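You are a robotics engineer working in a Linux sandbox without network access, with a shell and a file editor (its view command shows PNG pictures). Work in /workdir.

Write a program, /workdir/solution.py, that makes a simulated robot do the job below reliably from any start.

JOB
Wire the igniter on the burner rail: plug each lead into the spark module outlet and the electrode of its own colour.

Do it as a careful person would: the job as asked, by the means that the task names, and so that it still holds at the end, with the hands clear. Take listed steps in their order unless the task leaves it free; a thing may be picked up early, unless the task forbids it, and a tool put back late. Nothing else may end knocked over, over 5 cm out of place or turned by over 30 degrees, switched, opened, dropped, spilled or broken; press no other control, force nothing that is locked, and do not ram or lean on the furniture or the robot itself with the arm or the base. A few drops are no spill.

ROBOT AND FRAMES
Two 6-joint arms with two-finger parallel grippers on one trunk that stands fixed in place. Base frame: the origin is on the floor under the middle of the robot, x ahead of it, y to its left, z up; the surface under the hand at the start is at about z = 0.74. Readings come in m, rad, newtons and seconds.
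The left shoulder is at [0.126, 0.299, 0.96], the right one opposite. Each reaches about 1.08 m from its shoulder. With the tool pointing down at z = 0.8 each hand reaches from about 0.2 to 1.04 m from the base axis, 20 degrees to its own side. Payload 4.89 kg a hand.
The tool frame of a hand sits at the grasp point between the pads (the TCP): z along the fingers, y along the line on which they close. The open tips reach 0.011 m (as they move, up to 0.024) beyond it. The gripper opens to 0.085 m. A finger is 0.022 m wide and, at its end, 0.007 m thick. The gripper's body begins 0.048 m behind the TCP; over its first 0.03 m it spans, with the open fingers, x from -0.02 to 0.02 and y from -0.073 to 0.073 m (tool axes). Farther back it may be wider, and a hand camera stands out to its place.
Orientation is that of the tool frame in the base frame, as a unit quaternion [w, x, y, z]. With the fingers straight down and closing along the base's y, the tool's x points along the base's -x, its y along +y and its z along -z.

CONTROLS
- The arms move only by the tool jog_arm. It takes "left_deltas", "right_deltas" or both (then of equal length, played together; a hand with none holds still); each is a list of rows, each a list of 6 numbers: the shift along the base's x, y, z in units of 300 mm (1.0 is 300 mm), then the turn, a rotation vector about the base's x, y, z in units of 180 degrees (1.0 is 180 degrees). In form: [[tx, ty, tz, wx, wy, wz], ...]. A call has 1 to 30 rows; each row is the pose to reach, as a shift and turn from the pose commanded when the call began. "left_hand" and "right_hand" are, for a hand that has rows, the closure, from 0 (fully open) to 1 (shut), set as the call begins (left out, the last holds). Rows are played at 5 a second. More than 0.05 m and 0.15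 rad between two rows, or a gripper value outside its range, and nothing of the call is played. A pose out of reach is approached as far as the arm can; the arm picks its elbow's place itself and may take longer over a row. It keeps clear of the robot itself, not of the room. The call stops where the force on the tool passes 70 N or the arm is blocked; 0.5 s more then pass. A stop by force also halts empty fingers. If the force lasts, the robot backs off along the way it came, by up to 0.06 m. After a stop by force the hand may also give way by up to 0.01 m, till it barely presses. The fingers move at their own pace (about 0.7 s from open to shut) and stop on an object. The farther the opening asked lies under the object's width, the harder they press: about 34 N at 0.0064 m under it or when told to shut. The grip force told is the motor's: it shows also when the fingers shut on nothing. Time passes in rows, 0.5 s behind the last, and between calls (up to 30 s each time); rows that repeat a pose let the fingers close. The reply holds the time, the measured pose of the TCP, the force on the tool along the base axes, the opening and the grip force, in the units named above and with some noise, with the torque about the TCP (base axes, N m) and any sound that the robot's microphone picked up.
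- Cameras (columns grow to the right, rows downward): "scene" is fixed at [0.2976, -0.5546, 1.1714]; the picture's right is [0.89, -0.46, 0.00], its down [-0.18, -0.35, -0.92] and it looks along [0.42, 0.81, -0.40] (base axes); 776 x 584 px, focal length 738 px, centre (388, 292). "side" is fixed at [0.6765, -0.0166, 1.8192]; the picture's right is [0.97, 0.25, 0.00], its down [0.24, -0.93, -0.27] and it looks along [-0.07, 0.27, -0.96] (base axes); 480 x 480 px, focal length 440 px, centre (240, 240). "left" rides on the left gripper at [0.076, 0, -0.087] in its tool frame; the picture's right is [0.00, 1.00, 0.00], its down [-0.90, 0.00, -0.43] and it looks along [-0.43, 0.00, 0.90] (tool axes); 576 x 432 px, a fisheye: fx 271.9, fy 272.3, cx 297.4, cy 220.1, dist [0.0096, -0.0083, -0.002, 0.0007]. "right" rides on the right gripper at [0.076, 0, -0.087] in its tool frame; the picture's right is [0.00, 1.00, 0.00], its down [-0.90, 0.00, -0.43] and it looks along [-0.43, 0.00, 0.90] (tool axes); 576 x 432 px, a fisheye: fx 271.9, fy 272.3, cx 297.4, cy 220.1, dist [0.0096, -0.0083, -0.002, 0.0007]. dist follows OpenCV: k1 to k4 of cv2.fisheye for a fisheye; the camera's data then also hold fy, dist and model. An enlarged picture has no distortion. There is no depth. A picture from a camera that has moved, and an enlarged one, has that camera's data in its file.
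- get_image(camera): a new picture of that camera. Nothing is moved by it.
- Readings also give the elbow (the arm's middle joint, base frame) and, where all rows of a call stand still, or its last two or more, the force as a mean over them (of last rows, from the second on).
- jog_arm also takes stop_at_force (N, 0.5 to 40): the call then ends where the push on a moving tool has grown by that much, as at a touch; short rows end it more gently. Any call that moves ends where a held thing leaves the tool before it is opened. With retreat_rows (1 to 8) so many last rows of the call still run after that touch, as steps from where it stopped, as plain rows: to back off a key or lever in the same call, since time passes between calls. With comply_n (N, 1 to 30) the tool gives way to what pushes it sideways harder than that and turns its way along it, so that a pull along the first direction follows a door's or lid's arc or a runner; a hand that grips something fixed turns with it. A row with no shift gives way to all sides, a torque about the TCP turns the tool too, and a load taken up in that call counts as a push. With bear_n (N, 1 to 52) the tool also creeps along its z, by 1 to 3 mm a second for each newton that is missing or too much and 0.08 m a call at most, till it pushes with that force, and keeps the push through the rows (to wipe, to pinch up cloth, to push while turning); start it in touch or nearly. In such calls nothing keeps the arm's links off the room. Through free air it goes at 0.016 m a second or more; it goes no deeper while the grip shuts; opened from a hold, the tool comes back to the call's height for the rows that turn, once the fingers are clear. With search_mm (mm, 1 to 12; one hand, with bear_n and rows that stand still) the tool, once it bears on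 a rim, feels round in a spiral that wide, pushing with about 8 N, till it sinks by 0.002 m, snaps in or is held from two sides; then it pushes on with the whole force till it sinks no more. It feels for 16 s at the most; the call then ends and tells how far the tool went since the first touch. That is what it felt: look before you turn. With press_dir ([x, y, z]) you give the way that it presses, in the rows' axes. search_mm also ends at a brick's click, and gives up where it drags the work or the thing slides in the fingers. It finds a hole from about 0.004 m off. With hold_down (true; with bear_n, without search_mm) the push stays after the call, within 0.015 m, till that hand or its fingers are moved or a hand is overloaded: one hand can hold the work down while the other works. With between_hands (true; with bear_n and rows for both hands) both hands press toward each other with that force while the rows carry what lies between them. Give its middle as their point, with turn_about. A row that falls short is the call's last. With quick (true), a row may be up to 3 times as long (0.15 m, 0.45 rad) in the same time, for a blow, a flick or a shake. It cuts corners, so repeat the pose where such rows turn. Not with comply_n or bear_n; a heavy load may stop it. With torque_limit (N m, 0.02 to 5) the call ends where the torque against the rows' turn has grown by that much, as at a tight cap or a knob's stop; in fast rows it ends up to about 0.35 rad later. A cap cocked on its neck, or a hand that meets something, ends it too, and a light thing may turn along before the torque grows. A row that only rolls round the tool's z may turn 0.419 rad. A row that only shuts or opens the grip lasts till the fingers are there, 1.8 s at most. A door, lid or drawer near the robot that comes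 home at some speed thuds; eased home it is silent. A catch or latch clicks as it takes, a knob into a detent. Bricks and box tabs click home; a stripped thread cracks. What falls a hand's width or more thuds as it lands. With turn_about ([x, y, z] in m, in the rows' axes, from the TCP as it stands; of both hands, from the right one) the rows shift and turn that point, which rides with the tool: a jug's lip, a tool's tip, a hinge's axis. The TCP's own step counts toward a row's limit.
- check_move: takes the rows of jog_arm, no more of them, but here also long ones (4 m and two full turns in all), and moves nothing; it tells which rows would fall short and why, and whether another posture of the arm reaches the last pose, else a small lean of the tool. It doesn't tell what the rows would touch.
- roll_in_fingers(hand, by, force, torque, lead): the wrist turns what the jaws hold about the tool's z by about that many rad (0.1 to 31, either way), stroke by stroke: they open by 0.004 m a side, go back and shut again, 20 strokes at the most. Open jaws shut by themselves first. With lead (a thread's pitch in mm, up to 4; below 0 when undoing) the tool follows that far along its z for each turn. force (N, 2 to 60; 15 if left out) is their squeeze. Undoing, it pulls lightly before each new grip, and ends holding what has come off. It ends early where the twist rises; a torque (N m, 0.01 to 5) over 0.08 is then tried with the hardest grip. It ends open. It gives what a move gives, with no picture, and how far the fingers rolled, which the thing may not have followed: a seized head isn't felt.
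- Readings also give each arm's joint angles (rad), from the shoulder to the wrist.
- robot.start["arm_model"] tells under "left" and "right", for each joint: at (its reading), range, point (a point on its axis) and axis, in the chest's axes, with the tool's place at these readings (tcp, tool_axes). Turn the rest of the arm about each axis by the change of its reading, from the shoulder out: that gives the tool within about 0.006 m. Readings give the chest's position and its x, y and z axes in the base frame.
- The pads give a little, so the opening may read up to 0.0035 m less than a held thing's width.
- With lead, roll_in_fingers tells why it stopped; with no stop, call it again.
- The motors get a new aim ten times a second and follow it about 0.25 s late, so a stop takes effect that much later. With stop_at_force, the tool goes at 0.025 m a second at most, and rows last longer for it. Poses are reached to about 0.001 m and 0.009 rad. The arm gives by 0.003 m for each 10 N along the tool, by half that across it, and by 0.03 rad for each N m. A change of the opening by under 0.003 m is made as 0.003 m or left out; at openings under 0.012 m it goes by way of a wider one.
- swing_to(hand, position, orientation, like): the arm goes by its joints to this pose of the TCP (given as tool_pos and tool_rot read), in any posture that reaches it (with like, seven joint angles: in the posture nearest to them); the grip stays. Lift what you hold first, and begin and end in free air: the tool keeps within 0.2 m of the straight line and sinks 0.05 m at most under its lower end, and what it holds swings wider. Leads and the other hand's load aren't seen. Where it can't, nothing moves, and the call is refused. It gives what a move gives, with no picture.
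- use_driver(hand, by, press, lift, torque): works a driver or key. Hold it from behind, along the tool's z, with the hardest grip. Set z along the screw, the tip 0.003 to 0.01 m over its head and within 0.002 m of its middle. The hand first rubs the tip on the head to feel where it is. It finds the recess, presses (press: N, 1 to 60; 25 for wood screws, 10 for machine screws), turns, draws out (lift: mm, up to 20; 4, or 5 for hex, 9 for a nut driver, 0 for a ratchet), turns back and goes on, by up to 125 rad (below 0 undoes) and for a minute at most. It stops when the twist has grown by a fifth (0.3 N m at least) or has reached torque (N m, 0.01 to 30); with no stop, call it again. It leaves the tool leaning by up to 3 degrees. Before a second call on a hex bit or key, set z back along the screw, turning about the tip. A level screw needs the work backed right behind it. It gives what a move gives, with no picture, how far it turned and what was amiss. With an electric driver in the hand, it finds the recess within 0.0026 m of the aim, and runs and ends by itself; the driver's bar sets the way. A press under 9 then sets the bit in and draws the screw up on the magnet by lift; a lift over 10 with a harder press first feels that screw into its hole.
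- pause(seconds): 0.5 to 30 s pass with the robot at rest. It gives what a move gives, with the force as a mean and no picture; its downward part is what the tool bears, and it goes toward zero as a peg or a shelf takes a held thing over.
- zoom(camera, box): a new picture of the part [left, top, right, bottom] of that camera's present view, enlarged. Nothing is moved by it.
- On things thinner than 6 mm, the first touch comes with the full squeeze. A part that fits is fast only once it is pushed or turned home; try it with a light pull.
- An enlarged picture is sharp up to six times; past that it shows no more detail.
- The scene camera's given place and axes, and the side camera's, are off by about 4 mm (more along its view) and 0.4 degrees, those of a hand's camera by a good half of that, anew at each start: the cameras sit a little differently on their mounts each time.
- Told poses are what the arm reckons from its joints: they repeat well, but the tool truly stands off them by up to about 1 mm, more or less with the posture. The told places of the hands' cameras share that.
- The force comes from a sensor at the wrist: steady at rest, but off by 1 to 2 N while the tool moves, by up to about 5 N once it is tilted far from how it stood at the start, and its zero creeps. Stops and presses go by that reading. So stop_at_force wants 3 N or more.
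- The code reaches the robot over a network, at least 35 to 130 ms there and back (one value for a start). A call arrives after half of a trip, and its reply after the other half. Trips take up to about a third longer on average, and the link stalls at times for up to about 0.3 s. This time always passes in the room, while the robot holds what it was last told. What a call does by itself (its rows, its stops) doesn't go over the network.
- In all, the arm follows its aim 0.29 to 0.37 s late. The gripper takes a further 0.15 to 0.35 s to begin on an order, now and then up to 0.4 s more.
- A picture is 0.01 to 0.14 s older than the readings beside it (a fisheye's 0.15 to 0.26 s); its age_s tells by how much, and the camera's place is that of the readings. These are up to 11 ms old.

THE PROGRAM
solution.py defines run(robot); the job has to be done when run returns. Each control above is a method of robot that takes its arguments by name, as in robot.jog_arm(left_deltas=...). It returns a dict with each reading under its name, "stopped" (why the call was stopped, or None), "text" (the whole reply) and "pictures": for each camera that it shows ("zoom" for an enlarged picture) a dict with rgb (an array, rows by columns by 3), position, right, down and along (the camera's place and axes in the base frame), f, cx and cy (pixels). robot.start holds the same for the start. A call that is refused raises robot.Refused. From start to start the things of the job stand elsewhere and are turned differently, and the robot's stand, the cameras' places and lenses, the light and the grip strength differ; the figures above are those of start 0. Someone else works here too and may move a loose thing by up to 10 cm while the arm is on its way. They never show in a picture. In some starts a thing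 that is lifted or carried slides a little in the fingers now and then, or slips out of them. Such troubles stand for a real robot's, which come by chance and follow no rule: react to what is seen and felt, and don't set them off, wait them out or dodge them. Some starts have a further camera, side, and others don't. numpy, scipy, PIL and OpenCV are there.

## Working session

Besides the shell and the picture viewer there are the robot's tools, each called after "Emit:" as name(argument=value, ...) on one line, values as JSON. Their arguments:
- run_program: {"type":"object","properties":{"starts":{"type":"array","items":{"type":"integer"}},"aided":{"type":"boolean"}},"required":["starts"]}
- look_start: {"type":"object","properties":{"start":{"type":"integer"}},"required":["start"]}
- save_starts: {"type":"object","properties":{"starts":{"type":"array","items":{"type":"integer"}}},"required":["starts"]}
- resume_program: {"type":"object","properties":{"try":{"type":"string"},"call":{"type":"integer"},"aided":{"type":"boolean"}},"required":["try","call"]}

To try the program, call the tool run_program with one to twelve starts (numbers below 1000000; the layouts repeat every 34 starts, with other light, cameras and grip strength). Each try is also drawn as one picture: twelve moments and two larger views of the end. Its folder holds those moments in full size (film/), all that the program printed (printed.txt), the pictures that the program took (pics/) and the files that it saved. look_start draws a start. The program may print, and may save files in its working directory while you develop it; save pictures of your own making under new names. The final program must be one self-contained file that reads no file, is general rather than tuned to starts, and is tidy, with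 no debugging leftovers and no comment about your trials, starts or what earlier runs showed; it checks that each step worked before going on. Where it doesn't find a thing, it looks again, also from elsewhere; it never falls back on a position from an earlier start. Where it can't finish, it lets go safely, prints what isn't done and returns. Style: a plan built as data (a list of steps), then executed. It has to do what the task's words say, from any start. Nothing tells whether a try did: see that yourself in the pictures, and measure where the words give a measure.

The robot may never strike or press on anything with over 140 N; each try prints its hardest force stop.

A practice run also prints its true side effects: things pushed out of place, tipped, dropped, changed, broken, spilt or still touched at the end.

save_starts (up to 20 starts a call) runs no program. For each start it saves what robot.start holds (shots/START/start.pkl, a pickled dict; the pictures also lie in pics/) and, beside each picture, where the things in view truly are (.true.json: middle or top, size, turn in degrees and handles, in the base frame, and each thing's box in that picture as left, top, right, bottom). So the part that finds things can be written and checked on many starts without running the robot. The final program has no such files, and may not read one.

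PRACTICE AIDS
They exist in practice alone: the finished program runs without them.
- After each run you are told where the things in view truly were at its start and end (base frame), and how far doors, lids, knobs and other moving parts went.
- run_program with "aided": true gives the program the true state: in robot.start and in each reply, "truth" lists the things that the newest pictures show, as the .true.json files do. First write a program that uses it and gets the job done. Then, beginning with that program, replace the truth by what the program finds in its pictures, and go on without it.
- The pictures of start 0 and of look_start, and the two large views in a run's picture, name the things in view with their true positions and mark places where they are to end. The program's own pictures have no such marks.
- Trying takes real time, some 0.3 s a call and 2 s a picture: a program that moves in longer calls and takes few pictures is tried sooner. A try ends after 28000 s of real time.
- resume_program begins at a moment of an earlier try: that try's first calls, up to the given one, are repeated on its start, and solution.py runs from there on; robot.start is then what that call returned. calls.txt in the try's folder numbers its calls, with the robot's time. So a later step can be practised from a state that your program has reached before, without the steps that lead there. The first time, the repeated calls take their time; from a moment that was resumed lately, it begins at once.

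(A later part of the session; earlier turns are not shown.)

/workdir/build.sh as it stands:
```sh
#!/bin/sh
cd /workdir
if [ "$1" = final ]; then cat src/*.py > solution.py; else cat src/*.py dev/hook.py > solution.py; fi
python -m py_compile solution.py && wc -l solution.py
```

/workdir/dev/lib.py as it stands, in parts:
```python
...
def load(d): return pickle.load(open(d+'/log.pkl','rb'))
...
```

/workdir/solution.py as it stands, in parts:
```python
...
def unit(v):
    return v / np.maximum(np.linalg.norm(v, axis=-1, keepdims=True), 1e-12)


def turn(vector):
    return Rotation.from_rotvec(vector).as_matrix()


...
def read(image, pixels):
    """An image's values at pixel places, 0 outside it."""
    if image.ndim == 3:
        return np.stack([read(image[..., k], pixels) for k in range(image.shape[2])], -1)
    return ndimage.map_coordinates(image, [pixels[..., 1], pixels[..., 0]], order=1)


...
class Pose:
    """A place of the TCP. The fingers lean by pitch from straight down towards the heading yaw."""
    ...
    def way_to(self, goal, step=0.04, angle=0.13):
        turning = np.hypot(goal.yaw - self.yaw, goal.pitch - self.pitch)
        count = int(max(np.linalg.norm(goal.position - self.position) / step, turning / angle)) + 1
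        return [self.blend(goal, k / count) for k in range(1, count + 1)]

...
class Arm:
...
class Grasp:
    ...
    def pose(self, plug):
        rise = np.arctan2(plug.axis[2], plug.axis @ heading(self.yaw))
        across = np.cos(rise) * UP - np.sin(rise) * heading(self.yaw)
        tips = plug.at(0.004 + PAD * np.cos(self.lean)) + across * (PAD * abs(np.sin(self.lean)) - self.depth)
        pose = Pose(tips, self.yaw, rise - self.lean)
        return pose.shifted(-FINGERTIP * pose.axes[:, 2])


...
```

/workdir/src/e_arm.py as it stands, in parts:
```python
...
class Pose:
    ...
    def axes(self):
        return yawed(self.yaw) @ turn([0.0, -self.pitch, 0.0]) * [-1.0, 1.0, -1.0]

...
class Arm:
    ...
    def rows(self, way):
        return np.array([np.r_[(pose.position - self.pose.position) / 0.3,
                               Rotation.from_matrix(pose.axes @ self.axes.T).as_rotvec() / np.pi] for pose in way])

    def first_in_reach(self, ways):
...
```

Emit:
run_program(starts=[2055,2089,2123,2073,2107,2071,2042,2051,2054,2067,2048,2070], aided=false)

```text
start 2055: the program ran to its end; ended at 631 s after 344 calls; force stops 0; side effects: none; picture: runs/057_start2055/film.png
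truly, at the start (base frame, m): yellow igniter lead middle [0.833, 0.785, 0.746]; yellow plug middle [0.735, 0.834, 0.75], turned -104.0 degrees; yellow plug middle [0.723, 0.788, 0.75], turned -104.0 degrees; blue igniter lead middle [0.804, 0.673, 0.746]; blue plug middle [0.707, 0.722, 0.75], turned -104.0 degrees; blue plug middle [0.695, 0.675, 0.75], turned -104.0 degrees; red igniter lead middle [0.826, 0.114, 0.746]; red plug middle [0.717, 0.121, 0.75], turned -81.0 degrees; red plug middle [0.725, 0.074, 0.75], turned -81.0 degrees; green igniter lead middle [0.844, 0.0, 0.746]; green plug middle [0.735, 0.007, 0.75], turned -81.0 degrees; green plug middle [0.743, -0.041, 0.75], turned -81.0 degrees; second lead tray middle [0.803, 0.052, 0.747], turned -81.0 degrees
truly, at the end (base frame, m): yellow igniter lead middle [0.706, 0.364, 0.82]; yellow plug middle [0.689, 0.423, 0.803], turned -94.0 degrees; yellow plug middle [0.61, 0.34, 0.803], turned -95.0 degrees; blue igniter lead middle [0.657, 0.283, 0.809]; blue plug middle [0.677, 0.271, 0.803], turned -122.0 degrees; blue plug middle [0.613, 0.374, 0.803], turned -99.0 degrees; red igniter lead middle [0.704, 0.431, 0.83]; red plug middle [0.616, 0.408, 0.803], turned -96.0 degrees; red plug middle [0.695, 0.499, 0.803], turned -79.0 degrees; green igniter lead middle [0.705, 0.42, 0.863]; green plug middle [0.619, 0.442, 0.803], turned -91.0 degrees; green plug middle [0.683, 0.347, 0.803], turned -26.0 degrees; burner rail middle [0.679, 0.386, 0.766], turned -95.0 degrees
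All four leads are plugged in at both ends.

start 2089: the program ran to its end; ended at 654 s after 337 calls; force stops 0; side effects: none; picture: runs/057_start2089/film.png
truly, at the start (base frame, m): yellow igniter lead middle [0.833, 0.785, 0.746]; yellow plug middle [0.735, 0.834, 0.75], turned -104.0 degrees; yellow plug middle [0.723, 0.788, 0.75], turned -104.0 degrees; blue igniter lead middle [0.804, 0.673, 0.746]; blue plug middle [0.707, 0.722, 0.75], turned -104.0 degrees; blue plug middle [0.695, 0.675, 0.75], turned -104.0 degrees; red igniter lead middle [0.826, 0.114, 0.746]; red plug middle [0.717, 0.121, 0.75], turned -81.0 degrees; red plug middle [0.725, 0.074, 0.75], turned -81.0 degrees; green igniter lead middle [0.844, 0.0, 0.746]; green plug middle [0.735, 0.007, 0.75], turned -81.0 degrees; green plug middle [0.743, -0.041, 0.75], turned -81.0 degrees
truly, at the end (base frame, m): yellow igniter lead middle [0.706, 0.362, 0.82]; yellow plug middle [0.689, 0.423, 0.803], turned -91.0 degrees; yellow plug middle [0.61, 0.34, 0.803], turned -104.0 degrees; blue igniter lead middle [0.654, 0.282, 0.807]; blue plug middle [0.677, 0.271, 0.803], turned -119.0 degrees; blue plug middle [0.613, 0.374, 0.803], turned -101.0 degrees; red igniter lead middle [0.704, 0.431, 0.832]; red plug middle [0.616, 0.408, 0.803], turned -87.0 degrees; red plug middle [0.695, 0.499, 0.803], turned -83.0 degrees; green igniter lead middle [0.705, 0.421, 0.859]; green plug middle [0.619, 0.442, 0.803], turned -104.0 degrees; green plug middle [0.683, 0.347, 0.803], turned -26.0 degrees; burner rail middle [0.679, 0.386, 0.766], turned -95.0 degrees
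All four leads are plugged in at both ends.

start 2123: the program ran to its end; ended at 627 s after 355 calls; force stops 0; side effects: none; picture: runs/057_start2123/film.png
truly, at the start (base frame, m): yellow igniter lead middle [0.833, 0.785, 0.746]; yellow plug middle [0.735, 0.834, 0.75], turned -104.0 degrees; yellow plug middle [0.723, 0.788, 0.75], turned -104.0 degrees; blue igniter lead middle [0.804, 0.673, 0.746]; blue plug middle [0.707, 0.722, 0.75], turned -104.0 degrees; blue plug middle [0.695, 0.675, 0.75], turned -104.0 degrees; red igniter lead middle [0.826, 0.114, 0.746]; red plug middle [0.717, 0.121, 0.75], turned -81.0 degrees; red plug middle [0.725, 0.074, 0.75], turned -81.0 degrees; green igniter lead middle [0.844, 0.0, 0.746]; green plug middle [0.735, 0.007, 0.75], turned -81.0 degrees; green plug middle [0.743, -0.041, 0.75], turned -81.0 degrees; burner rail middle [0.679, 0.386, 0.766], turned -95.0 degrees
truly, at the end (base frame, m): yellow igniter lead middle [0.706, 0.362, 0.819]; yellow plug middle [0.689, 0.423, 0.803], turned -90.0 degrees; yellow plug middle [0.61, 0.34, 0.803], turned -94.0 degrees; blue igniter lead middle [0.684, 0.292, 0.819]; blue plug middle [0.677, 0.272, 0.803], turned -106.0 degrees; blue plug middle [0.613, 0.374, 0.803], turned -97.0 degrees; red igniter lead middle [0.703, 0.428, 0.835]; red plug middle [0.616, 0.408, 0.803], turned -92.0 degrees; red plug middle [0.695, 0.499, 0.803], turned -165.0 degrees; green igniter lead middle [0.702, 0.411, 0.868]; green plug middle [0.619, 0.442, 0.803], turned -98.0 degrees; green plug middle [0.683, 0.347, 0.803], turned -179.0 degrees; burner rail middle [0.679, 0.386, 0.766], turned -95.0 degrees
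All four leads are plugged in at both ends.

start 2073: the program ran to its end; ended at 895 s after 463 calls; force stops 0; side effects: none; picture: runs/057_start2073/film.png
truly, at the start (base frame, m): yellow igniter lead middle [0.736, 0.795, 0.746]; yellow plug middle [0.628, 0.782, 0.75], turned -70.0 degrees; yellow plug middle [0.644, 0.737, 0.75], turned -70.0 degrees; blue igniter lead middle [0.774, 0.686, 0.746]; blue plug middle [0.666, 0.673, 0.75], turned -70.0 degrees; blue plug middle [0.682, 0.627, 0.75], turned -70.0 degrees; red igniter lead middle [0.707, 0.118, 0.746]; red plug middle [0.597, 0.116, 0.75], turned -76.0 degrees; red plug middle [0.609, 0.07, 0.75], turned -76.0 degrees; green igniter lead middle [0.734, 0.006, 0.746]; green plug middle [0.625, 0.003, 0.75], turned -76.0 degrees; green plug middle [0.637, -0.043, 0.75], turned -76.0 degrees; second lead tray middle [0.689, 0.054, 0.747], turned -76.0 degrees; burner rail middle [0.693, 0.383, 0.766], turned -88.0 degrees; first lead tray middle [0.725, 0.729, 0.747], turned -70.0 degrees
truly, at the end (base frame, m): yellow igniter lead middle [0.718, 0.348, 0.814]; yellow plug middle [0.699, 0.421, 0.803], turned -100.0 degrees; yellow plug middle [0.63, 0.331, 0.803], turned -92.0 degrees; blue igniter lead middle [0.709, 0.296, 0.819]; blue plug middle [0.704, 0.27, 0.803], turned -95.0 degrees; blue plug middle [0.629, 0.364, 0.803], turned -90.0 degrees; red igniter lead middle [0.707, 0.452, 0.815]; red plug middle [0.628, 0.398, 0.803], turned -86.0 degrees; red plug middle [0.697, 0.497, 0.803], turned -118.0 degrees; green igniter lead middle [0.704, 0.434, 0.842]; green plug middle [0.627, 0.432, 0.803], turned -91.0 degrees; green plug middle [0.702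, 0.345, 0.803], turned -168.0 degrees; burner rail middle [0.693, 0.383, 0.766], turned -88.0 degrees
All four leads are plugged in at both ends.

start 2107: the program ran to its end; ended at 1152 s after 598 calls; force stops 0; side effects: none; picture: runs/057_start2107/film.png
truly, at the start (base frame, m): yellow igniter lead middle [0.736, 0.795, 0.746]; yellow plug middle [0.628, 0.782, 0.75], turned -70.0 degrees; yellow plug middle [0.644, 0.737, 0.75], turned -70.0 degrees; blue igniter lead middle [0.774, 0.686, 0.746]; blue plug middle [0.666, 0.673, 0.75], turned -70.0 degrees; blue plug middle [0.682, 0.627, 0.75], turned -70.0 degrees; red igniter lead middle [0.707, 0.118, 0.746]; red plug middle [0.597, 0.116, 0.75], turned -76.0 degrees; red plug middle [0.609, 0.07, 0.75], turned -76.0 degrees; green igniter lead middle [0.734, 0.006, 0.746]; green plug middle [0.625, 0.003, 0.75], turned -76.0 degrees; green plug middle [0.637, -0.043, 0.75], turned -76.0 degrees; second lead tray middle [0.689, 0.054, 0.747], turned -76.0 degrees; burner rail middle [0.693, 0.383, 0.766], turned -88.0 degrees
truly, at the end (base frame, m): yellow igniter lead middle [0.713, 0.346, 0.814]; yellow plug middle [0.699, 0.421, 0.803], turned -98.0 degrees; yellow plug middle [0.63, 0.33, 0.803], turned -88.0 degrees; blue igniter lead middle [0.666, 0.273, 0.807]; blue plug middle [0.704, 0.27, 0.803], turned -113.0 degrees; blue plug middle [0.629, 0.364, 0.803], turned -92.0 degrees; red igniter lead middle [0.704, 0.452, 0.814]; red plug middle [0.628, 0.398, 0.803], turned -84.0 degrees; red plug middle [0.697, 0.497, 0.803], turned -105.0 degrees; green igniter lead middle [0.701, 0.435, 0.839]; green plug middle [0.627, 0.432, 0.803], turned -79.0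 degrees; green plug middle [0.702, 0.345, 0.803], turned 120.0 degrees; burner rail middle [0.693, 0.383, 0.766], turned -88.0 degrees
blue electrode: the fingers shut to 0.0000 m, not to 0.013 m
All four leads are plugged in at both ends.

start 2071: the program ran to its end; ended at 640 s after 350 calls; force stops 0; side effects: none; picture: runs/057_start2071/film.png
truly, at the start (base frame, m): yellow igniter lead middle [0.718, 0.703, 0.746]; yellow plug middle [0.61, 0.717, 0.75], turned -85.0 degrees; yellow plug middle [0.614, 0.669, 0.75], turned -85.0 degrees; blue igniter lead middle [0.728, 0.587, 0.746]; blue plug middle [0.62, 0.601, 0.75], turned -85.0 degrees; blue plug middle [0.625, 0.554, 0.75], turned -85.0 degrees; red igniter lead middle [0.76, -0.008, 0.746]; red plug middle [0.66, 0.036, 0.75], turned -101.0 degrees; red plug middle [0.651, -0.011, 0.75], turned -101.0 degrees; green igniter lead middle [0.737, -0.121, 0.746]; green plug middle [0.638, -0.077, 0.75], turned -101.0 degrees; green plug middle [0.628, -0.125, 0.75], turned -101.0 degrees; second lead tray middle [0.717, -0.058, 0.747], turned -101.0 degrees; burner rail middle [0.682, 0.288, 0.766], turned -87.0 degrees
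truly, at the end (base frame, m): yellow igniter lead middle [0.707, 0.254, 0.819]; yellow plug middle [0.687, 0.327, 0.803], turned -139.0 degrees; yellow plug middle [0.62, 0.233, 0.803], turned -93.0 degrees; blue igniter lead middle [0.695, 0.21, 0.81]; blue plug middle [0.696, 0.175, 0.803], turned -103.0 degrees; blue plug middle [0.618, 0.268, 0.803], turned -93.0 degrees; red igniter lead middle [0.691, 0.36, 0.814]; red plug middle [0.616, 0.301, 0.803], turned -84.0 degrees; red plug middle [0.682, 0.403, 0.803], turned -59.0 degrees; green igniter lead middle [0.703, 0.321, 0.866]; green plug middle [0.614, 0.335, 0.803], turned -96.0 degrees; green plug middle [0.692, 0.251, 0.803], turned -81.0 degrees; burner rail middle [0.682, 0.288, 0.766], turned -87.0 degrees
All four leads are plugged in at both ends.

start 2042: the program ran to its end; ended at 823 s after 439 calls; force stops 0; side effects: none; picture: runs/057_start2042/film.png
truly, at the start (base frame, m): yellow igniter lead middle [0.8, 0.795, 0.746]; yellow plug middle [0.692, 0.777, 0.75], turned -68.0 degrees; yellow plug middle [0.71, 0.732, 0.75], turned -68.0 degrees; blue igniter lead middle [0.843, 0.687, 0.746]; blue plug middle [0.736, 0.669, 0.75], turned -68.0 degrees; blue plug middle [0.754, 0.625, 0.75], turned -68.0 degrees; red igniter lead middle [0.771, 0.104, 0.746]; red plug middle [0.663, 0.115, 0.75], turned -84.0 degrees; red plug middle [0.668, 0.068, 0.75], turned -84.0 degrees; green igniter lead middle [0.784, -0.012, 0.746]; green plug middle [0.676, 0.0, 0.75], turned -84.0 degrees; green plug middle [0.681, -0.048, 0.75], turned -84.0 degrees; burner rail middle [0.687, 0.377, 0.766], turned -91.0 degrees; second lead tray middle [0.745, 0.042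, 0.747], turned -84.0 degrees
truly, at the end (base frame, m): yellow igniter lead middle [0.714, 0.343, 0.826]; yellow plug middle [0.695, 0.415, 0.803], turned -130.0 degrees; yellow plug middle [0.621, 0.327, 0.803], turned -86.0 degrees; blue igniter lead middle [0.696, 0.338, 0.811]; blue plug middle [0.692, 0.263, 0.803], turned -65.0 degrees; blue plug middle [0.622, 0.361, 0.803], turned -94.0 degrees; red igniter lead middle [0.706, 0.418, 0.84]; red plug middle [0.622, 0.396, 0.803], turned -83.0 degrees; red plug middle [0.696, 0.491, 0.803], turned -86.0 degrees; green igniter lead middle [0.704, 0.41, 0.875]; green plug middle [0.623, 0.429, 0.803], turned -95.0 degrees; green plug middle [0.693, 0.339, 0.803], turned -34.0 degrees; burner rail middle [0.687, 0.377, 0.766], turned -91.0 degrees
All four leads are plugged in at both ends.

start 2051: the program ran to its end; ended at 612 s after 340 calls; force stops 0; side effects: none; picture: runs/057_start2051/film.png
truly, at the start (base frame, m): yellow igniter lead middle [0.742, 0.81, 0.746]; yellow plug middle [0.633, 0.808, 0.75], turned -77.0 degrees; yellow plug middle [0.644, 0.762, 0.75], turned -77.0 degrees; blue igniter lead middle [0.768, 0.697, 0.746]; blue plug middle [0.659, 0.695, 0.75], turned -77.0 degrees; blue plug middle [0.67, 0.649, 0.75], turned -77.0 degrees; red igniter lead middle [0.771, 0.129, 0.746]; red plug middle [0.662, 0.128, 0.75], turned -77.0 degrees; red plug middle [0.673, 0.081, 0.75], turned -77.0 degrees; green igniter lead middle [0.797, 0.015, 0.746]; green plug middle [0.688, 0.015, 0.75], turned -77.0 degrees; green plug middle [0.699, -0.032, 0.75], turned -77.0 degrees; burner rail middle [0.683, 0.396, 0.766], turned -95.0 degrees
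truly, at the end (base frame, m): yellow igniter lead middle [0.709, 0.361, 0.828]; yellow plug middle [0.693, 0.434, 0.803], turned -124.0 degrees; yellow plug middle [0.613, 0.351, 0.803], turned -98.0 degrees; blue igniter lead middle [0.693, 0.34, 0.817]; blue plug middle [0.679, 0.282, 0.803], turned -139.0 degrees; blue plug middle [0.616, 0.385, 0.803], turned -97.0 degrees; red igniter lead middle [0.705, 0.436, 0.836]; red plug middle [0.619, 0.419, 0.803], turned -95.0 degrees; red plug middle [0.7, 0.509, 0.803], turned -87.0 degrees; green igniter lead middle [0.712, 0.432, 0.854]; green plug middle [0.622, 0.453, 0.803], turned -95.0 degrees; green plug middle [0.686, 0.358, 0.803], turned -62.0 degrees; burner rail middle [0.683, 0.396, 0.766], turned -95.0 degrees
All four leads are plugged in at both ends.

start 2054: the program ran to its end; ended at 632 s after 353 calls; force stops 0; side effects: none; picture: runs/057_start2054/film.png
truly, at the start (base frame, m): yellow igniter lead middle [0.826, 0.763, 0.746]; yellow plug middle [0.724, 0.801, 0.75], turned -98.0 degrees; yellow plug middle [0.717, 0.753, 0.75], turned -98.0 degrees; blue igniter lead middle [0.81, 0.648, 0.746]; blue plug middle [0.708, 0.686, 0.75], turned -98.0 degrees; blue plug middle [0.701, 0.638, 0.75], turned -98.0 degrees; red igniter lead middle [0.762, 0.122, 0.746]; red plug middle [0.653, 0.112, 0.75], turned -72.0 degrees; red plug middle [0.668, 0.067, 0.75], turned -72.0 degrees; green igniter lead middle [0.797, 0.011, 0.746]; green plug middle [0.689, 0.002, 0.75], turned -72.0 degrees; green plug middle [0.703, -0.044, 0.75], turned -72.0 degrees; second lead tray middle [0.749, 0.057, 0.747], turned -72.0 degrees; burner rail middle [0.671, 0.394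, 0.766], turned -94.0 degrees
truly, at the end (base frame, m): yellow igniter lead middle [0.695, 0.361, 0.817]; yellow plug middle [0.681, 0.431, 0.803], turned -107.0 degrees; yellow plug middle [0.602, 0.348, 0.803], turned -98.0 degrees; blue igniter lead middle [0.675, 0.299, 0.817]; blue plug middle [0.67, 0.28, 0.803], turned -105.0 degrees; blue plug middle [0.605, 0.382, 0.803], turned -100.0 degrees; red igniter lead middle [0.692, 0.431, 0.836]; red plug middle [0.608, 0.416, 0.803], turned -96.0 degrees; red plug middle [0.687, 0.507, 0.803], turned -141.0 degrees; green igniter lead middle [0.696, 0.419, 0.867]; green plug middle [0.61, 0.45, 0.803], turned -95.0 degrees; green plug middle [0.676, 0.355, 0.803], turned -166.0 degrees; burner rail middle [0.671, 0.394, 0.766], turned -94.0 degrees
All four leads are plugged in at both ends.

start 2067: the program ran to its end; ended at 732 s after 381 calls; force stops 0; side effects: none; picture: runs/057_start2067/film.png
truly, at the start (base frame, m): yellow igniter lead middle [0.744, 0.795, 0.746]; yellow plug middle [0.638, 0.821, 0.75], turned -92.0 degrees; yellow plug middle [0.636, 0.774, 0.75], turned -92.0 degrees; blue igniter lead middle [0.74, 0.679, 0.746]; blue plug middle [0.635, 0.706, 0.75], turned -92.0 degrees; blue plug middle [0.633, 0.658, 0.75], turned -92.0 degrees; red igniter lead middle [0.821, 0.12, 0.746]; red plug middle [0.712, 0.107, 0.75], turned -71.0 degrees; red plug middle [0.728, 0.062, 0.75], turned -71.0 degrees; green igniter lead middle [0.859, 0.01, 0.746]; green plug middle [0.751, -0.003, 0.75], turned -71.0 degrees; green plug middle [0.767, -0.048, 0.75], turned -71.0 degrees; burner rail middle [0.707, 0.405, 0.766], turned -92.0 degrees
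truly, at the end (base frame, m): yellow igniter lead middle [0.736, 0.377, 0.819]; yellow plug middle [0.715, 0.443, 0.803], turned -127.0 degrees; yellow plug middle [0.641, 0.356, 0.803], turned -96.0 degrees; blue igniter lead middle [0.712, 0.348, 0.805]; blue plug middle [0.711, 0.291, 0.803], turned -138.0 degrees; blue plug middle [0.641, 0.39, 0.803], turned -103.0 degrees; red igniter lead middle [0.726, 0.448, 0.832]; red plug middle [0.642, 0.424, 0.803], turned -87.0 degrees; red plug middle [0.717, 0.519, 0.803], turned -83.0 degrees; green igniter lead middle [0.734, 0.435, 0.86]; green plug middle [0.643, 0.458, 0.803], turned -89.0 degrees; green plug middle [0.713, 0.367, 0.803], turned -98.0 degrees; burner rail middle [0.707, 0.405, 0.766], turned -92.0 degrees
red electrode: the fingers met something above the plug
All four leads are plugged in at both ends.

start 2048: the program ran to its end; ended at 599 s after 340 calls; force stops 0; side effects: none; picture: runs/057_start2048/film.png
truly, at the start (base frame, m): yellow igniter lead middle [0.786, 0.793, 0.746]; yellow plug middle [0.677, 0.795, 0.75], turned -78.0 degrees; yellow plug middle [0.687, 0.748, 0.75], turned -78.0 degrees; blue igniter lead middle [0.809, 0.679, 0.746]; blue plug middle [0.701, 0.681, 0.75], turned -78.0 degrees; blue plug middle [0.71, 0.634, 0.75], turned -78.0 degrees; red igniter lead middle [0.76, 0.101, 0.746]; red plug middle [0.653, 0.121, 0.75], turned -88.0 degrees; red plug middle [0.654, 0.073, 0.75], turned -88.0 degrees; green igniter lead middle [0.764, -0.015, 0.746]; green plug middle [0.657, 0.005, 0.75], turned -88.0 degrees; green plug middle [0.658, -0.043, 0.75], turned -88.0 degrees; second lead tray middle [0.729, 0.042, 0.747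], turned -88.0 degrees; burner rail middle [0.668, 0.384, 0.766], turned -84.0 degrees
truly, at the end (base frame, m): yellow igniter lead middle [0.696, 0.356, 0.815]; yellow plug middle [0.672, 0.423, 0.803], turned -94.0 degrees; yellow plug middle [0.608, 0.327, 0.803], turned -85.0 degrees; blue igniter lead middle [0.64, 0.274, 0.805]; blue plug middle [0.686, 0.271, 0.803], turned -145.0 degrees; blue plug middle [0.605, 0.361, 0.803], turned -88.0 degrees; red igniter lead middle [0.682, 0.427, 0.835]; red plug middle [0.602, 0.395, 0.803], turned -78.0 degrees; red plug middle [0.664, 0.498, 0.803], turned -72.0 degrees; green igniter lead middle [0.694, 0.413, 0.855]; green plug middle [0.599, 0.428, 0.803], turned -93.0 degrees; green plug middle [0.679, 0.347, 0.803], turned -91.0 degrees; burner rail middle [0.668, 0.384, 0.766], turned -84.0 degrees
All four leads are plugged in at both ends.

start 2070: the program ran to its end; ended at 679 s after 367 calls; force stops 0; side effects: none; picture: runs/057_start2070/film.png
truly, at the start (base frame, m): yellow igniter lead middle [0.795, 0.734, 0.746]; yellow plug middle [0.701, 0.789, 0.75], turned -108.0 degrees; yellow plug middle [0.687, 0.744, 0.75], turned -108.0 degrees; blue igniter lead middle [0.759, 0.624, 0.746]; blue plug middle [0.666, 0.679, 0.75], turned -108.0 degrees; blue plug middle [0.651, 0.633, 0.75], turned -108.0 degrees; red igniter lead middle [0.783, 0.046, 0.746]; red plug middle [0.684, 0.092, 0.75], turned -102.0 degrees; red plug middle [0.674, 0.045, 0.75], turned -102.0 degrees; green igniter lead middle [0.757, -0.067, 0.746]; green plug middle [0.659, -0.021, 0.75], turned -102.0 degrees; green plug middle [0.648, -0.068, 0.75], turned -102.0 degrees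; second lead tray middle [0.738, -0.004, 0.747], turned -102.0 degrees; burner rail middle [0.714, 0.338, 0.766], turned -84.0 degrees
truly, at the end (base frame, m): yellow igniter lead middle [0.74, 0.308, 0.82]; yellow plug middle [0.717, 0.377, 0.803], turned -92.0 degrees; yellow plug middle [0.654, 0.281, 0.803], turned -90.0 degrees; blue igniter lead middle [0.736, 0.271, 0.809]; blue plug middle [0.733, 0.226, 0.803], turned -95.0 degrees; blue plug middle [0.651, 0.315, 0.803], turned -76.0 degrees; red igniter lead middle [0.719, 0.41, 0.814]; red plug middle [0.648, 0.349, 0.803], turned -84.0 degrees; red plug middle [0.709, 0.452, 0.803], turned -52.0 degrees; green igniter lead middle [0.735, 0.373, 0.861]; green plug middle [0.644, 0.382, 0.803], turned -82.0 degrees; green plug middle [0.725, 0.301, 0.803], turned -76.0 degrees; burner rail middle [0.714, 0.338, 0.766], turned -84.0 degrees
All four leads are plugged in at both ends.
```

```bash
cd /workdir && ./build.sh final >/dev/null; md5sum solution.py; python dev/brief.py 057 | sed 's/ ok nosnap//g' | cut -c1-330; grep -H "out of reach\|REFUSED\|fell short" runs/057*/dbg.txt | sed 's/F \[.*gap/gap/' | cut -c1-260
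```

```text
56cc999f0bbc592c2cfa9dabe5780275  solution.py
057_start2042 | bo@38 | be@103 CORD117 LAY151 | yo@257 | ye@329 CORD344 LAY378 | ro@477 | re@545 | go@618 | ge@693 nosnap nosnap p34 nosnap REV END  822.6 
057_start2048 | bo@37 | be@96 | yo@166 | ye@235 | ro@301 | re@366 | go@434 | ge@503 REV END  598.7 
057_start2051 | bo@34 | be@92 | yo@164 | ye@234 | ro@301 | re@366 | go@440 | ge@512 REV END  611.7 
057_start2054 | bo@37 | be@97 nosnap nosnap p34 | yo@183 | ye@255 | ro@323 | re@389 | go@459 | ge@532 REV END  632.2 
057_start2055 | bo@39 | be@102 | yo@174 | ye@247 | ro@315 | re@381 | go@455 | ge@530 REV END  631.1 
057_start2067 | bo@36 | be@98 | yo@172 | ye@246 | ro@315 | re@385 [409 the fingers met something above the pl] | go@490 | ge@567 LAY598 REV END  731.7 
057_start2070 | bo@39 | be@100 LAY126 | yo@224 | ye@298 | ro@365 | re@436 | go@508 | ge@578 REV END  679.4 
057_start2071 | bo@39 | be@100 | yo@173 | ye@246 | ro@320 | re@390 | go@463 | ge@538 REV END  639.7 
057_start2073 | bo@38 | be@99 | yo@172 | ye@244 CORD258 LAY293 | ro@408 | re@476 LAY502 | go@599 | ge@672 LAY700 LAY749 REV END  895.1 
057_start2089 | bo@38 | be@101 | yo@177 | ye@254 | ro@325 | re@394 | go@471 | ge@547 REV END  653.7 
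057_start2107 | bo@39 | be@100 CORD113 LAY147 [221 the fingers shut to 0.0000 m, not to 0] | yo@303 | ye@378 CORD391 LAY426 | ro@542 | re@609 LAY634 | go@732 | ge@806 LAY833 LAY883 LAY934 CORD970 LAY1006 REV END 1152.4 
057_start2123 | bo@37 | be@99 nosnap | yo@179 | ye@252 | ro@318 | re@382 | go@452 | ge@526 REV END  626.5 
runs/057_start2048/dbg.txt: 503.6     jog#281 [0.5043, 0.4188, 0.892] gap 0.0216 0.1 {'stop_at_force': 6} left hand out of reach, approached as far as the arm can: row 3 (row 3: the arm would meet the robot's body; short by 0.005 m and 0.0 rad)
runs/057_start2089/dbg.txt: 547.4     jog#278 [0.5263, 0.4489, 0.8699] gap 0.0216 0.1 {'stop_at_force': 6} left hand out of reach, approached as far as the arm can: row 3 (row 3: the arm would meet the robot's body; short by 0.015 m and 0.0 rad)
```

```bash
cd /workdir && cat dev/sum.sh; sh dev/sum.sh 057_start2107 806 1110 | cut -c1-230; tail -1 runs/057_start2107/dbg.txt | cut -c1-500
```

```text
#!/bin/sh
# usage: sum.sh run t0 t1
awk -v a=${2:-0} -v b=${3:-9999} '$1>=a && $1<=b' runs/$1/dbg.txt | grep -E "> (connect|lay_down|recover|review|take_cord)|TROUBLE|DEV|choose_grasp|resting_pose|STOP|heard|hold bite|fit_plug \[\[pic[0-9]+, pic[0-9]+\]|${4:-XXXX}" | sed -E 's/fit_plug \[\[(pic[0-9]+).* -> /fit \1 /; s/choose_grasp .* -> //; s/: it sank and bears again.*//; s/\(left hand\)//' | cut -c1-190
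 806.0 > connect [green, electrode] call 413
 819.9    fit pic71 [Plug(c=[0.6477, 0.1509, 0.7541] yaw=82 rise=20.1), [0.9923, 1.0]] 
 819.9    Grasp(yaw=82 lean=35 d=0.0035 o=0.030) 
 827.2    fit pic72 [Plug(c=[0.6476, 0.1508, 0.7539] yaw=82 rise=19.5), [1.0, 1.0]] 
 827.2    Grasp(yaw=82 lean=35 d=0.0035 o=0.030) 
 833.7 > lay_down [green] call 431
 833.7    resting_pose [green] -> Pose([0.6791, 0.6577, 0.7734] -103 -35) 
 850.9     jog#440 [0.6487, 0.1577, 0.7802] F [-0.3, 1.5, 2.1] gap 0.0129 22.5 {'stop_at_force': 4} hardest press of base, trunk or arm so far: 56 N | STOP row 10 : force
 870.2    fit pic75 [Plug(c=[0.6462, 0.1507, 0.7536] yaw=77 rise=16.6), [1.0, 1.0]] 
 870.2    Grasp(yaw=87 lean=-30 d=0.0070 o=0.030) 
 877.3    fit pic76 [Plug(c=[0.6462, 0.1508, 0.7535] yaw=78 rise=15.6), [1.0, 1.0]] 
 877.3    Grasp(yaw=88 lean=-30 d=0.0070 o=0.030) 
 883.8 > lay_down [green] call 460
 883.8    resting_pose [green] -> Pose([0.6848, 0.6821, 0.7702] -103 30) 
 900.6     jog#469 [0.6471, 0.1371, 0.7712] F [1.5, -0.2, -0.9] gap 0.0129 22.6 {'stop_at_force': 4} hardest press of base, trunk or arm so far: 56 N | STOP row 10 : force
 920.1    fit pic79 [Plug(c=[0.6471, 0.1525, 0.7529] yaw=80 rise=15.5), [0.8421, 1.0]] 
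 920.1    Grasp(yaw=80 lean=-30 d=0.0060 o=0.022) 
 927.6    fit pic80 [Plug(c=[0.6468, 0.1527, 0.7525] yaw=80 rise=15.1), [1.0, 0.8925]] 
 927.6    Grasp(yaw=80 lean=-30 d=0.0070 o=0.022) 
 934.4 > lay_down [green] call 489
 934.4    resting_pose [green] -> Pose([0.6847, 0.682, 0.7702] -103 30) 
 951.5     jog#498 [0.6444, 0.1387, 0.7691] F [1.8, -0.4, -0.1] gap 0.0129 22.5 {'stop_at_force': 4} hardest press of base, trunk or arm so far: 56 N | STOP row 10 : force
 970.9    fit pic83 [Plug(c=[0.6459, 0.1534, 0.7527] yaw=79 rise=15.4), [1.0, 1.0]] 
 970.9    Grasp(yaw=89 lean=-15 d=0.0060 o=0.030) 
 970.9 > take_cord [green, Plug(c=[0.6459, 0.1534, 0.7527] yaw=79 rise=15.4), []] call 509
1006.3 > lay_down [green] call 532
1006.3    resting_pose [green] -> Pose([0.6707, 0.6216, 0.7668] -103 0) 
1042.9     jog#538 [0.6705, 0.6213, 0.7681] F [-0.3, 0.3, 2.8] gap 0.0023 23.0 {'stop_at_force': 4} hardest press of base, trunk or arm so far: 56 N | STOP row 11 : force
1062.4    fit pic89 [Plug(c=[0.6907, 0.6714, 0.7538] yaw=-68 rise=19.4), [0.9099, 1.0]] 
1062.4    Grasp(yaw=-68 lean=45 d=0.0070 o=0.030) 
1066.2    fit pic90 [Plug(c=[0.6906, 0.6713, 0.7537] yaw=-68 rise=19.2), [1.0, 1.0]] 
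1066.2    Grasp(yaw=-68 lean=45 d=0.0070 o=0.030) 
1092.4    hold bite 7.0 -> 6.2 lean 45 -> 42 along 2.1
1102.3     jog#567 [0.6865, 0.3321, 0.8172] F [1.5, 0.4, 2.0] gap 0.0129 22.3 {'bear_n': 25} sank: [-0.0009, -0.0007, -0.0112] | heard: snap | hardest press of base, trunk or arm so far: 56 
1152.4 END table [[0.508, -0.212], [1.024, 0.992]] trays [([0.6869, 0.0596, 0.7406], 14), ([0.7255, 0.73, 0.7406], 20)] order ['blue', 'yellow', 'red', 'green'] sockets {('red', 'outlet'): [0.6277, 0.399, 0.7931], ('green', 'outlet'): [0.6268, 0.4329, 0.7931], ('blue', 'outlet'): [0.6286, 0.365, 0.7931], ('yellow', 'outlet'): [0.6295, 0.331, 0.7931], ('red', 'electrode'): [0.6971, 0.4979, 0.7931], ('green', 'electrode'): [0.7012, 0.3459, 0.7931], ('blue', 'electrode'): [0.7032, 0.2699, 0.7931], 
```

```bash
cd /workdir && awk '$1>=830 && $1<=856' runs/057_start2107/dbg.txt | cut -c1-330; echo; awk '$1>=1000 && $1<=1046' runs/057_start2107/dbg.txt | cut -c1-330; echo; sh dev/sum.sh 057_start2073 672 860 | cut -c1-200; grep -c . runs/057_start2107/calls.txt; sed -n '430,442p' runs/057_start2107/calls.txt
```

```text
 831.2     jog#429 [0.6485, 0.1578, 0.7803] F [-0.5, 1.4, 1.7] gap 0.03 0.1 {'stop_at_force': 4} hardest press of base, trunk or arm so far: 56 N
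 832.8     jog#430 [0.6486, 0.1577, 0.7804] F [-0.4, 1.3, 1.9] gap 0.0129 23.2 {} hardest press of base, trunk or arm so far: 56 N
 833.7     jog#431 [0.6489, 0.1579, 0.796] F [-0.4, 1.4, 1.3] gap 0.0129 23.2 {} hardest press of base, trunk or arm so far: 56 N
 833.7 > plug_in [[green, electrode]] call 431
 833.7    plug_in  -> False 
 833.7 > lay_down [green] call 431
 833.7    resting_pose [green] -> Pose([0.6791, 0.6577, 0.7734] -103 -35) 
 841.1     jog#433 [0.6481, 0.1577, 0.9575] F [-0.3, 1.3, 1.2] gap 0.0129 22.6 {'stop_at_force': 6} hardest press of base, trunk or arm so far: 56 N
 842.7     jog#439 [0.648, 0.1577, 0.9576] F [-0.3, 1.2, 1.1] gap 0.0129 22.9 {'stop_at_force': 8} hardest press of base, trunk or arm so far: 56 N
 850.9     jog#440 [0.6487, 0.1577, 0.7802] F [-0.3, 1.5, 2.1] gap 0.0129 22.5 {'stop_at_force': 4} hardest press of base, trunk or arm so far: 56 N | STOP row 10 (left hand): force
 850.9 > let_go [0.030, [0.0, 0.0, 0.05]] call 440
 852.2     jog#441 [0.6486, 0.1577, 0.7802] F [-0.6, 1.8, 1.8] gap 0.03 0.0 {} hardest press of base, trunk or arm so far: 56 N
 855.3     jog#442 [0.6482, 0.1579, 0.8304] F [-0.6, 1.7, 1.5] gap 0.0296 0.0 {'stop_at_force': 6} hardest press of base, trunk or arm so far: 56 N
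 855.3 > take [[green, electrode]] call 442
 855.3 > overview [[0.648, 0.1528, 0.7549], 0.340] call 442

1000.3     jog#528 [0.6543, 0.1999, 0.8398] F [0.5, 0.3, 0.9] gap 0.0218 0.0 {} hardest press of base, trunk or arm so far: 56 N
1000.3 > pinch [Plug(c=[0.654, 0.1959, 0.7637] yaw=76 rise=0.0), Grasp(yaw=76 lean=0 d=0.0080 o=0.022), 0.004] call 528
1001.2     jog#529 [0.6541, 0.1998, 0.8291] F [0.4, 0.5, 1.1] gap 0.0218 0.1 {} hardest press of base, trunk or arm so far: 56 N
1004.0     jog#530 [0.6545, 0.1998, 0.7796] F [0.3, 0.7, 1.1] gap 0.0218 0.1 {'stop_at_force': 4} hardest press of base, trunk or arm so far: 56 N
1005.4     jog#531 [0.6545, 0.1998, 0.7796] F [0.4, 0.7, 1.2] gap 0.0023 22.4 {} hardest press of base, trunk or arm so far: 56 N
1006.3     jog#532 [0.6542, 0.1998, 0.7954] F [0.4, 0.5, 0.9] gap 0.0023 22.9 {} hardest press of base, trunk or arm so far: 56 N
1006.3 > lay_down [green] call 532
1006.3    resting_pose [green] -> Pose([0.6707, 0.6216, 0.7668] -103 0) 
1014.9     jog#534 [0.6543, 0.1996, 0.9859] F [-0.2, 0.9, 0.6] gap 0.0023 23.1 {'stop_at_force': 6} hardest press of base, trunk or arm so far: 56 N
1030.5     jog#536 [0.6672, 0.5538, 0.9961] F [0.1, 0.7, 0.8] gap 0.0023 23.0 {'stop_at_force': 8} hardest press of base, trunk or arm so far: 56 N
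1034.5     jog#537 [0.6702, 0.6212, 0.952] F [0.2, 0.6, 0.8] gap 0.0023 22.4 {'stop_at_force': 8} hardest press of base, trunk or arm so far: 56 N
1042.9     jog#538 [0.6705, 0.6213, 0.7681] F [-0.3, 0.3, 2.8] gap 0.0023 23.0 {'stop_at_force': 4} hardest press of base, trunk or arm so far: 56 N | STOP row 11 (left hand): force
1042.9 > let_go [0.040, [0.0, 0.0, 0.05]] call 538
1044.5     jog#539 [0.6705, 0.6213, 0.7681] F [0.1, 0.4, 1.5] gap 0.0406 0.1 {} hardest press of base, trunk or arm so far: 56 N

 672.0 > connect [green, electrode] call 348
 685.6    fit pic61 [Plug(c=[0.6482, 0.1475, 0.7537] yaw=81 rise=20.6), [0.9924, 0.9779]] 
 685.6    Grasp(yaw=81 lean=30 d=0.0035 o=0.030) 
 692.7    fit pic62 [Plug(c=[0.6479, 0.1478, 0.7533] yaw=82 rise=20.0), [1.0, 1.0]] 
 692.7    Grasp(yaw=82 lean=-30 d=0.0035 o=0.030) 
 700.6 > lay_down [green] call 366
 700.6    resting_pose [green] -> Pose([0.6642, 0.6804, 0.7739] -99 30) 
 717.0     jog#375 [0.6456, 0.1318, 0.7727] F [0.8, -0.9, -0.2] gap 0.0129 21.6 {'stop_at_force': 4} STOP row 10 : force
 736.3    fit pic65 [Plug(c=[0.6484, 0.1481, 0.7544] yaw=79 rise=20.0), [1.0, 1.0]] 
 736.3    Grasp(yaw=79 lean=40 d=0.0035 o=0.030) 
 742.8    fit pic66 [Plug(c=[0.648, 0.1483, 0.7537] yaw=79 rise=19.9), [1.0, 1.0]] 
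 742.8    Grasp(yaw=79 lean=25 d=0.0035 o=0.030) 
 749.4 > lay_down [green] call 395
 749.4    resting_pose [green] -> Pose([0.6609, 0.6584, 0.774] -99 -25) 
 787.5     jog#401 [0.661, 0.6584, 0.774] F [0.5, -0.5, 1.6] gap 0.0129 22.0 {'stop_at_force': 4} STOP row 9 : force
 806.0    fit pic69 [Plug(c=[0.6717, 0.6679, 0.7534] yaw=-81 rise=11.7), [1.0, 0.9928]] 
 806.0    Grasp(yaw=-81 lean=45 d=0.0070 o=0.030) 
 811.6    fit pic70 [Plug(c=[0.6712, 0.6681, 0.7526] yaw=-81 rise=11.6), [1.0, 1.0]] 
 811.6    Grasp(yaw=-81 lean=45 d=0.0070 o=0.030) 
 837.5    hold bite 7.0 -> 6.8 lean 45 -> 44 along -0.3
 845.9     jog#432 [0.6829, 0.3445, 0.8211] F [-0.1, 0.6, 2.6] gap 0.0129 22.2 {'bear_n': 25} sank: [0.0, -0.0003, -0.01] | heard: snap | STOP row 11 
598
430 832.8 s jog_arm
431 833.7 s jog_arm
432 833.9 s check_move
433 841.1 s jog_arm
434 841.2 s check_move
435 841.3 s check_move
436 841.4 s check_move
437 841.5 s check_move
438 841.6 s check_move
439 842.7 s jog_arm
440 850.9 s jog_arm
441 852.2 s jog_arm
442 855.3 s jog_arm
```

```bash
cd /workdir && cat src/*.py > solution.py && cat >> solution.py <<'E'


def run(robot):
    robot.start["pictures"] = robot.get_image(camera="left")["pictures"]
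    arm = Arm(robot, "left")
    print(arm.pose)
    for yaw, pitch in ((-95, -35), (-103, -35), (-103, 30), (-130, -35), (-150, 0), (-175, 0)):
        way = arm.pose.way_to(Pose(np.array([0.679, 0.6577, 0.96]), np.radians(yaw), np.radians(pitch)), 0.035)
        rows = arm.rows(way)
        smooth, last = rows.copy(), np.zeros(3)
        for row in smooth:
            row[3:] = last = min(row[3:].copy(), row[3:] - 2 * unit(row[3:]), key=lambda v: np.linalg.norm(v - last))
        for tag, r in (("jump", rows), ("smooth", smooth)):
            r = r[::-1 - len(way) // 30][::-1]
            try:
                print(yaw, pitch, tag, len(r), r[-1, 3:].round(2), robot.check_move(left_deltas=r.tolist())["text"][:200])
            except robot.Refused as e:
                print(yaw, pitch, tag, "refused", e)
E
```

```text
(no output)
```

Emit:
resume_program(try="057_start2107", call=433)

```text
start 2107: the program ran to its end; ended at 843 s after 13 calls; force stops 0; side effects: ig green lead b is still touched; picture: runs/058_start2107/film.png
truly, at the start (base frame, m): yellow igniter lead middle [0.736, 0.795, 0.746]; yellow plug middle [0.628, 0.782, 0.75], turned -70.0 degrees; yellow plug middle [0.644, 0.737, 0.75], turned -70.0 degrees; blue igniter lead middle [0.774, 0.686, 0.746]; blue plug middle [0.666, 0.673, 0.75], turned -70.0 degrees; blue plug middle [0.682, 0.627, 0.75], turned -70.0 degrees; red igniter lead middle [0.707, 0.118, 0.746]; red plug middle [0.597, 0.116, 0.75], turned -76.0 degrees; red plug middle [0.609, 0.07, 0.75], turned -76.0 degrees; green igniter lead middle [0.734, 0.006, 0.746]; green plug middle [0.625, 0.003, 0.75], turned -76.0 degrees; green plug middle [0.637, -0.043, 0.75], turned -76.0 degrees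; second lead tray middle [0.689, 0.054, 0.747], turned -76.0 degrees; burner rail middle [0.693, 0.383, 0.766], turned -88.0 degrees
truly, at the end (base frame, m): yellow igniter lead middle [0.719, 0.346, 0.85]; yellow plug middle [0.699, 0.421, 0.803], turned -99.0 degrees; yellow plug middle [0.63, 0.33, 0.803], turned -87.0 degrees; blue igniter lead middle [0.686, 0.277, 0.81]; blue plug middle [0.704, 0.27, 0.803], turned -113.0 degrees; blue plug middle [0.629, 0.364, 0.803], turned -90.0 degrees; red igniter lead middle [0.707, 0.452, 0.815]; red plug middle [0.628, 0.398, 0.803], turned -85.0 degrees; red plug middle [0.697, 0.497, 0.803], turned -105.0 degrees; green igniter lead middle [0.672, 0.314, 0.888]; green plug middle [0.627, 0.432, 0.803], turned -79.0 degrees; green plug middle [0.647, 0.15, 0.93], turned -1.0 degrees; second lead tray middle [0.688, 0.056, 0.747], turned -77.0 degrees; burner rail middle [0.693, 0.383, 0.766], turned -88.0 degrees
Pose(position=array([0.6483, 0.1578, 0.9574]), yaw=np.float64(1.4357253909637178), pitch=np.float64(-0.27195925222770584))
-95 -35 jump 24 [ 0.02  0.17 -0.97] every row is in reach
-95 -35 smooth 24 [ 0.02  0.17 -0.97] every row is in reach
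-103 -35 jump 26 [-0.03 -0.16  0.96] left hand would fall short: row 26 (row 26: joint 6 at its end (1 is at the shoulder); short by 0.002 m and 0.838 rad; another posture of the arm reaches the last pose)
-103 -35 smooth 26 [ 0.03  0.17 -1.01] every row is in reach
-103 30 jump 26 [0.07 0.37 0.9 ] left hand would fall short: row 26 (row 26: joint 6 at its end (1 is at the shoulder); short by 0.001 m and 0.698 rad; another posture of the arm reaches the last pose)
-103 30 smooth 26 [-0.07 -0.39 -0.95] every row is in reach
-130 -35 jump 29 [-0.06 -0.13  0.81] left hand would fall short: row 25, 26, 27, 28, 29 (row 25: joint 6 at its end (1 is at the shoulder); short by 0.002 m and 0.96 rad; another posture of the arm reaches the last pose)
-130 -35 smooth 29 [ 0.08  0.19 -1.16] every row is in reach
-150 0 jump 16 [0.06 0.09 0.7 ] left hand would fall short: row 13, 14, 15, 16 (row 13: joint 6 at its end (1 is at the shoulder); short by 0.003 m and 0.89 rad; another posture of the arm reaches the last pose)
-150 0 smooth 16 [-0.11 -0.16 -1.27] left hand would fall short: row 16 (row 16: joint 6 at its end (1 is at the shoulder); short by 0.013 m and 0.105 rad; another posture of the arm reaches the last pose)
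-175 0 jump 18 [0.07 0.07 0.57] left hand would fall short: row 13, 14, 15, 16, 17 (row 13: joint 6 at its end (1 is at the shoulder); short by 0.003 m and 1.065 rad; another posture of the arm reaches the last pose)
-175 0 smooth 18 [-0.18 -0.17 -1.4 ] left hand would fall short: row 17, 18 (row 17: joint 6 at its end (1 is at the shoulder); short by 0.026 m and 0.244 rad; another posture of the arm reaches the last pose)
```

```bash
cd /workdir && python - <<'E'
def sub(p,a,b):
    s=open(p).read(); assert s.count(a)==1,(p,a,s.count(a)); open(p,'w').write(s.replace(a,b))
e='src/e_arm.py'
sub(e,'''        return np.array([np.r_[(pose.position - self.pose.position) / 0.3,
                               Rotation.from_matrix(pose.axes @ self.axes.T).as_rotvec() / np.pi] for pose in way])
''','''        """A way as shifts and turns from the present pose; the turns run on past half a turn without a jump."""
        rows, total = [], np.zeros(3)
        for pose in way:
            short = Rotation.from_matrix(pose.axes @ self.axes.T).as_rotvec() / np.pi
            total = min(short, short - 2 * unit(short), key=lambda vector: np.linalg.norm(vector - total))
            rows.append(np.r_[(pose.position - self.pose.position) / 0.3, total])
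        return np.array(rows)
''')
E
./build.sh final && awk 'length>120' solution.py; md5sum solution.py; cp solution.py dev/final_059.py
python - <<'E'
import sys,pickle,glob,numpy as np
sys.path.insert(0,'/workdir')
import solution as S
class R: pass
r=R(); r.start=pickle.load(open(sorted(glob.glob('/workdir/shots/*/start.pkl'))[0],'rb'))
a=S.Arm(r,'left'); rng=np.random.default_rng(0); worst=0; worstend=0
for k in range(2000):
    a.pose=S.Pose(np.array([0.6,0.3,0.9]),rng.uniform(-2.3,2.3),rng.uniform(-0.9,1.2)); a.axes=a.pose.axes
    g=S.Pose(np.array([0.7,0.5,0.9]),rng.uniform(-2.3,2.3),rng.uniform(-0.9,1.2))
    way=a.pose.way_to(g); rows=a.rows(way)
    worst=max(worst,np.linalg.norm(np.diff(np.r_[np.zeros((1,3)),rows[:,3:]],axis=0),axis=1).max()*np.pi)
    worstend=max(worstend,np.abs(S.turn(rows[-1,3:]*np.pi)@a.axes-g.axes).max())
    assert len(rows[::-1-len(way)//30])<=30
print(worst,worstend)
E
python -c "
print([ (n, n%34) for n in (2141,2175,2157,2076,2110,2101,2135,2136,2146,2180,2155,2160)])"
```

```text
1383 solution.py
5b4fa1fb1e62fa4af5a027db802bc31c  solution.py
0.26084726924628665 1.5543122344752192e-15
[(2141, 33), (2175, 33), (2157, 15), (2076, 2), (2110, 2), (2101, 27), (2135, 27), (2136, 28), (2146, 4), (2180, 4), (2155, 13), (2160, 18)]
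```

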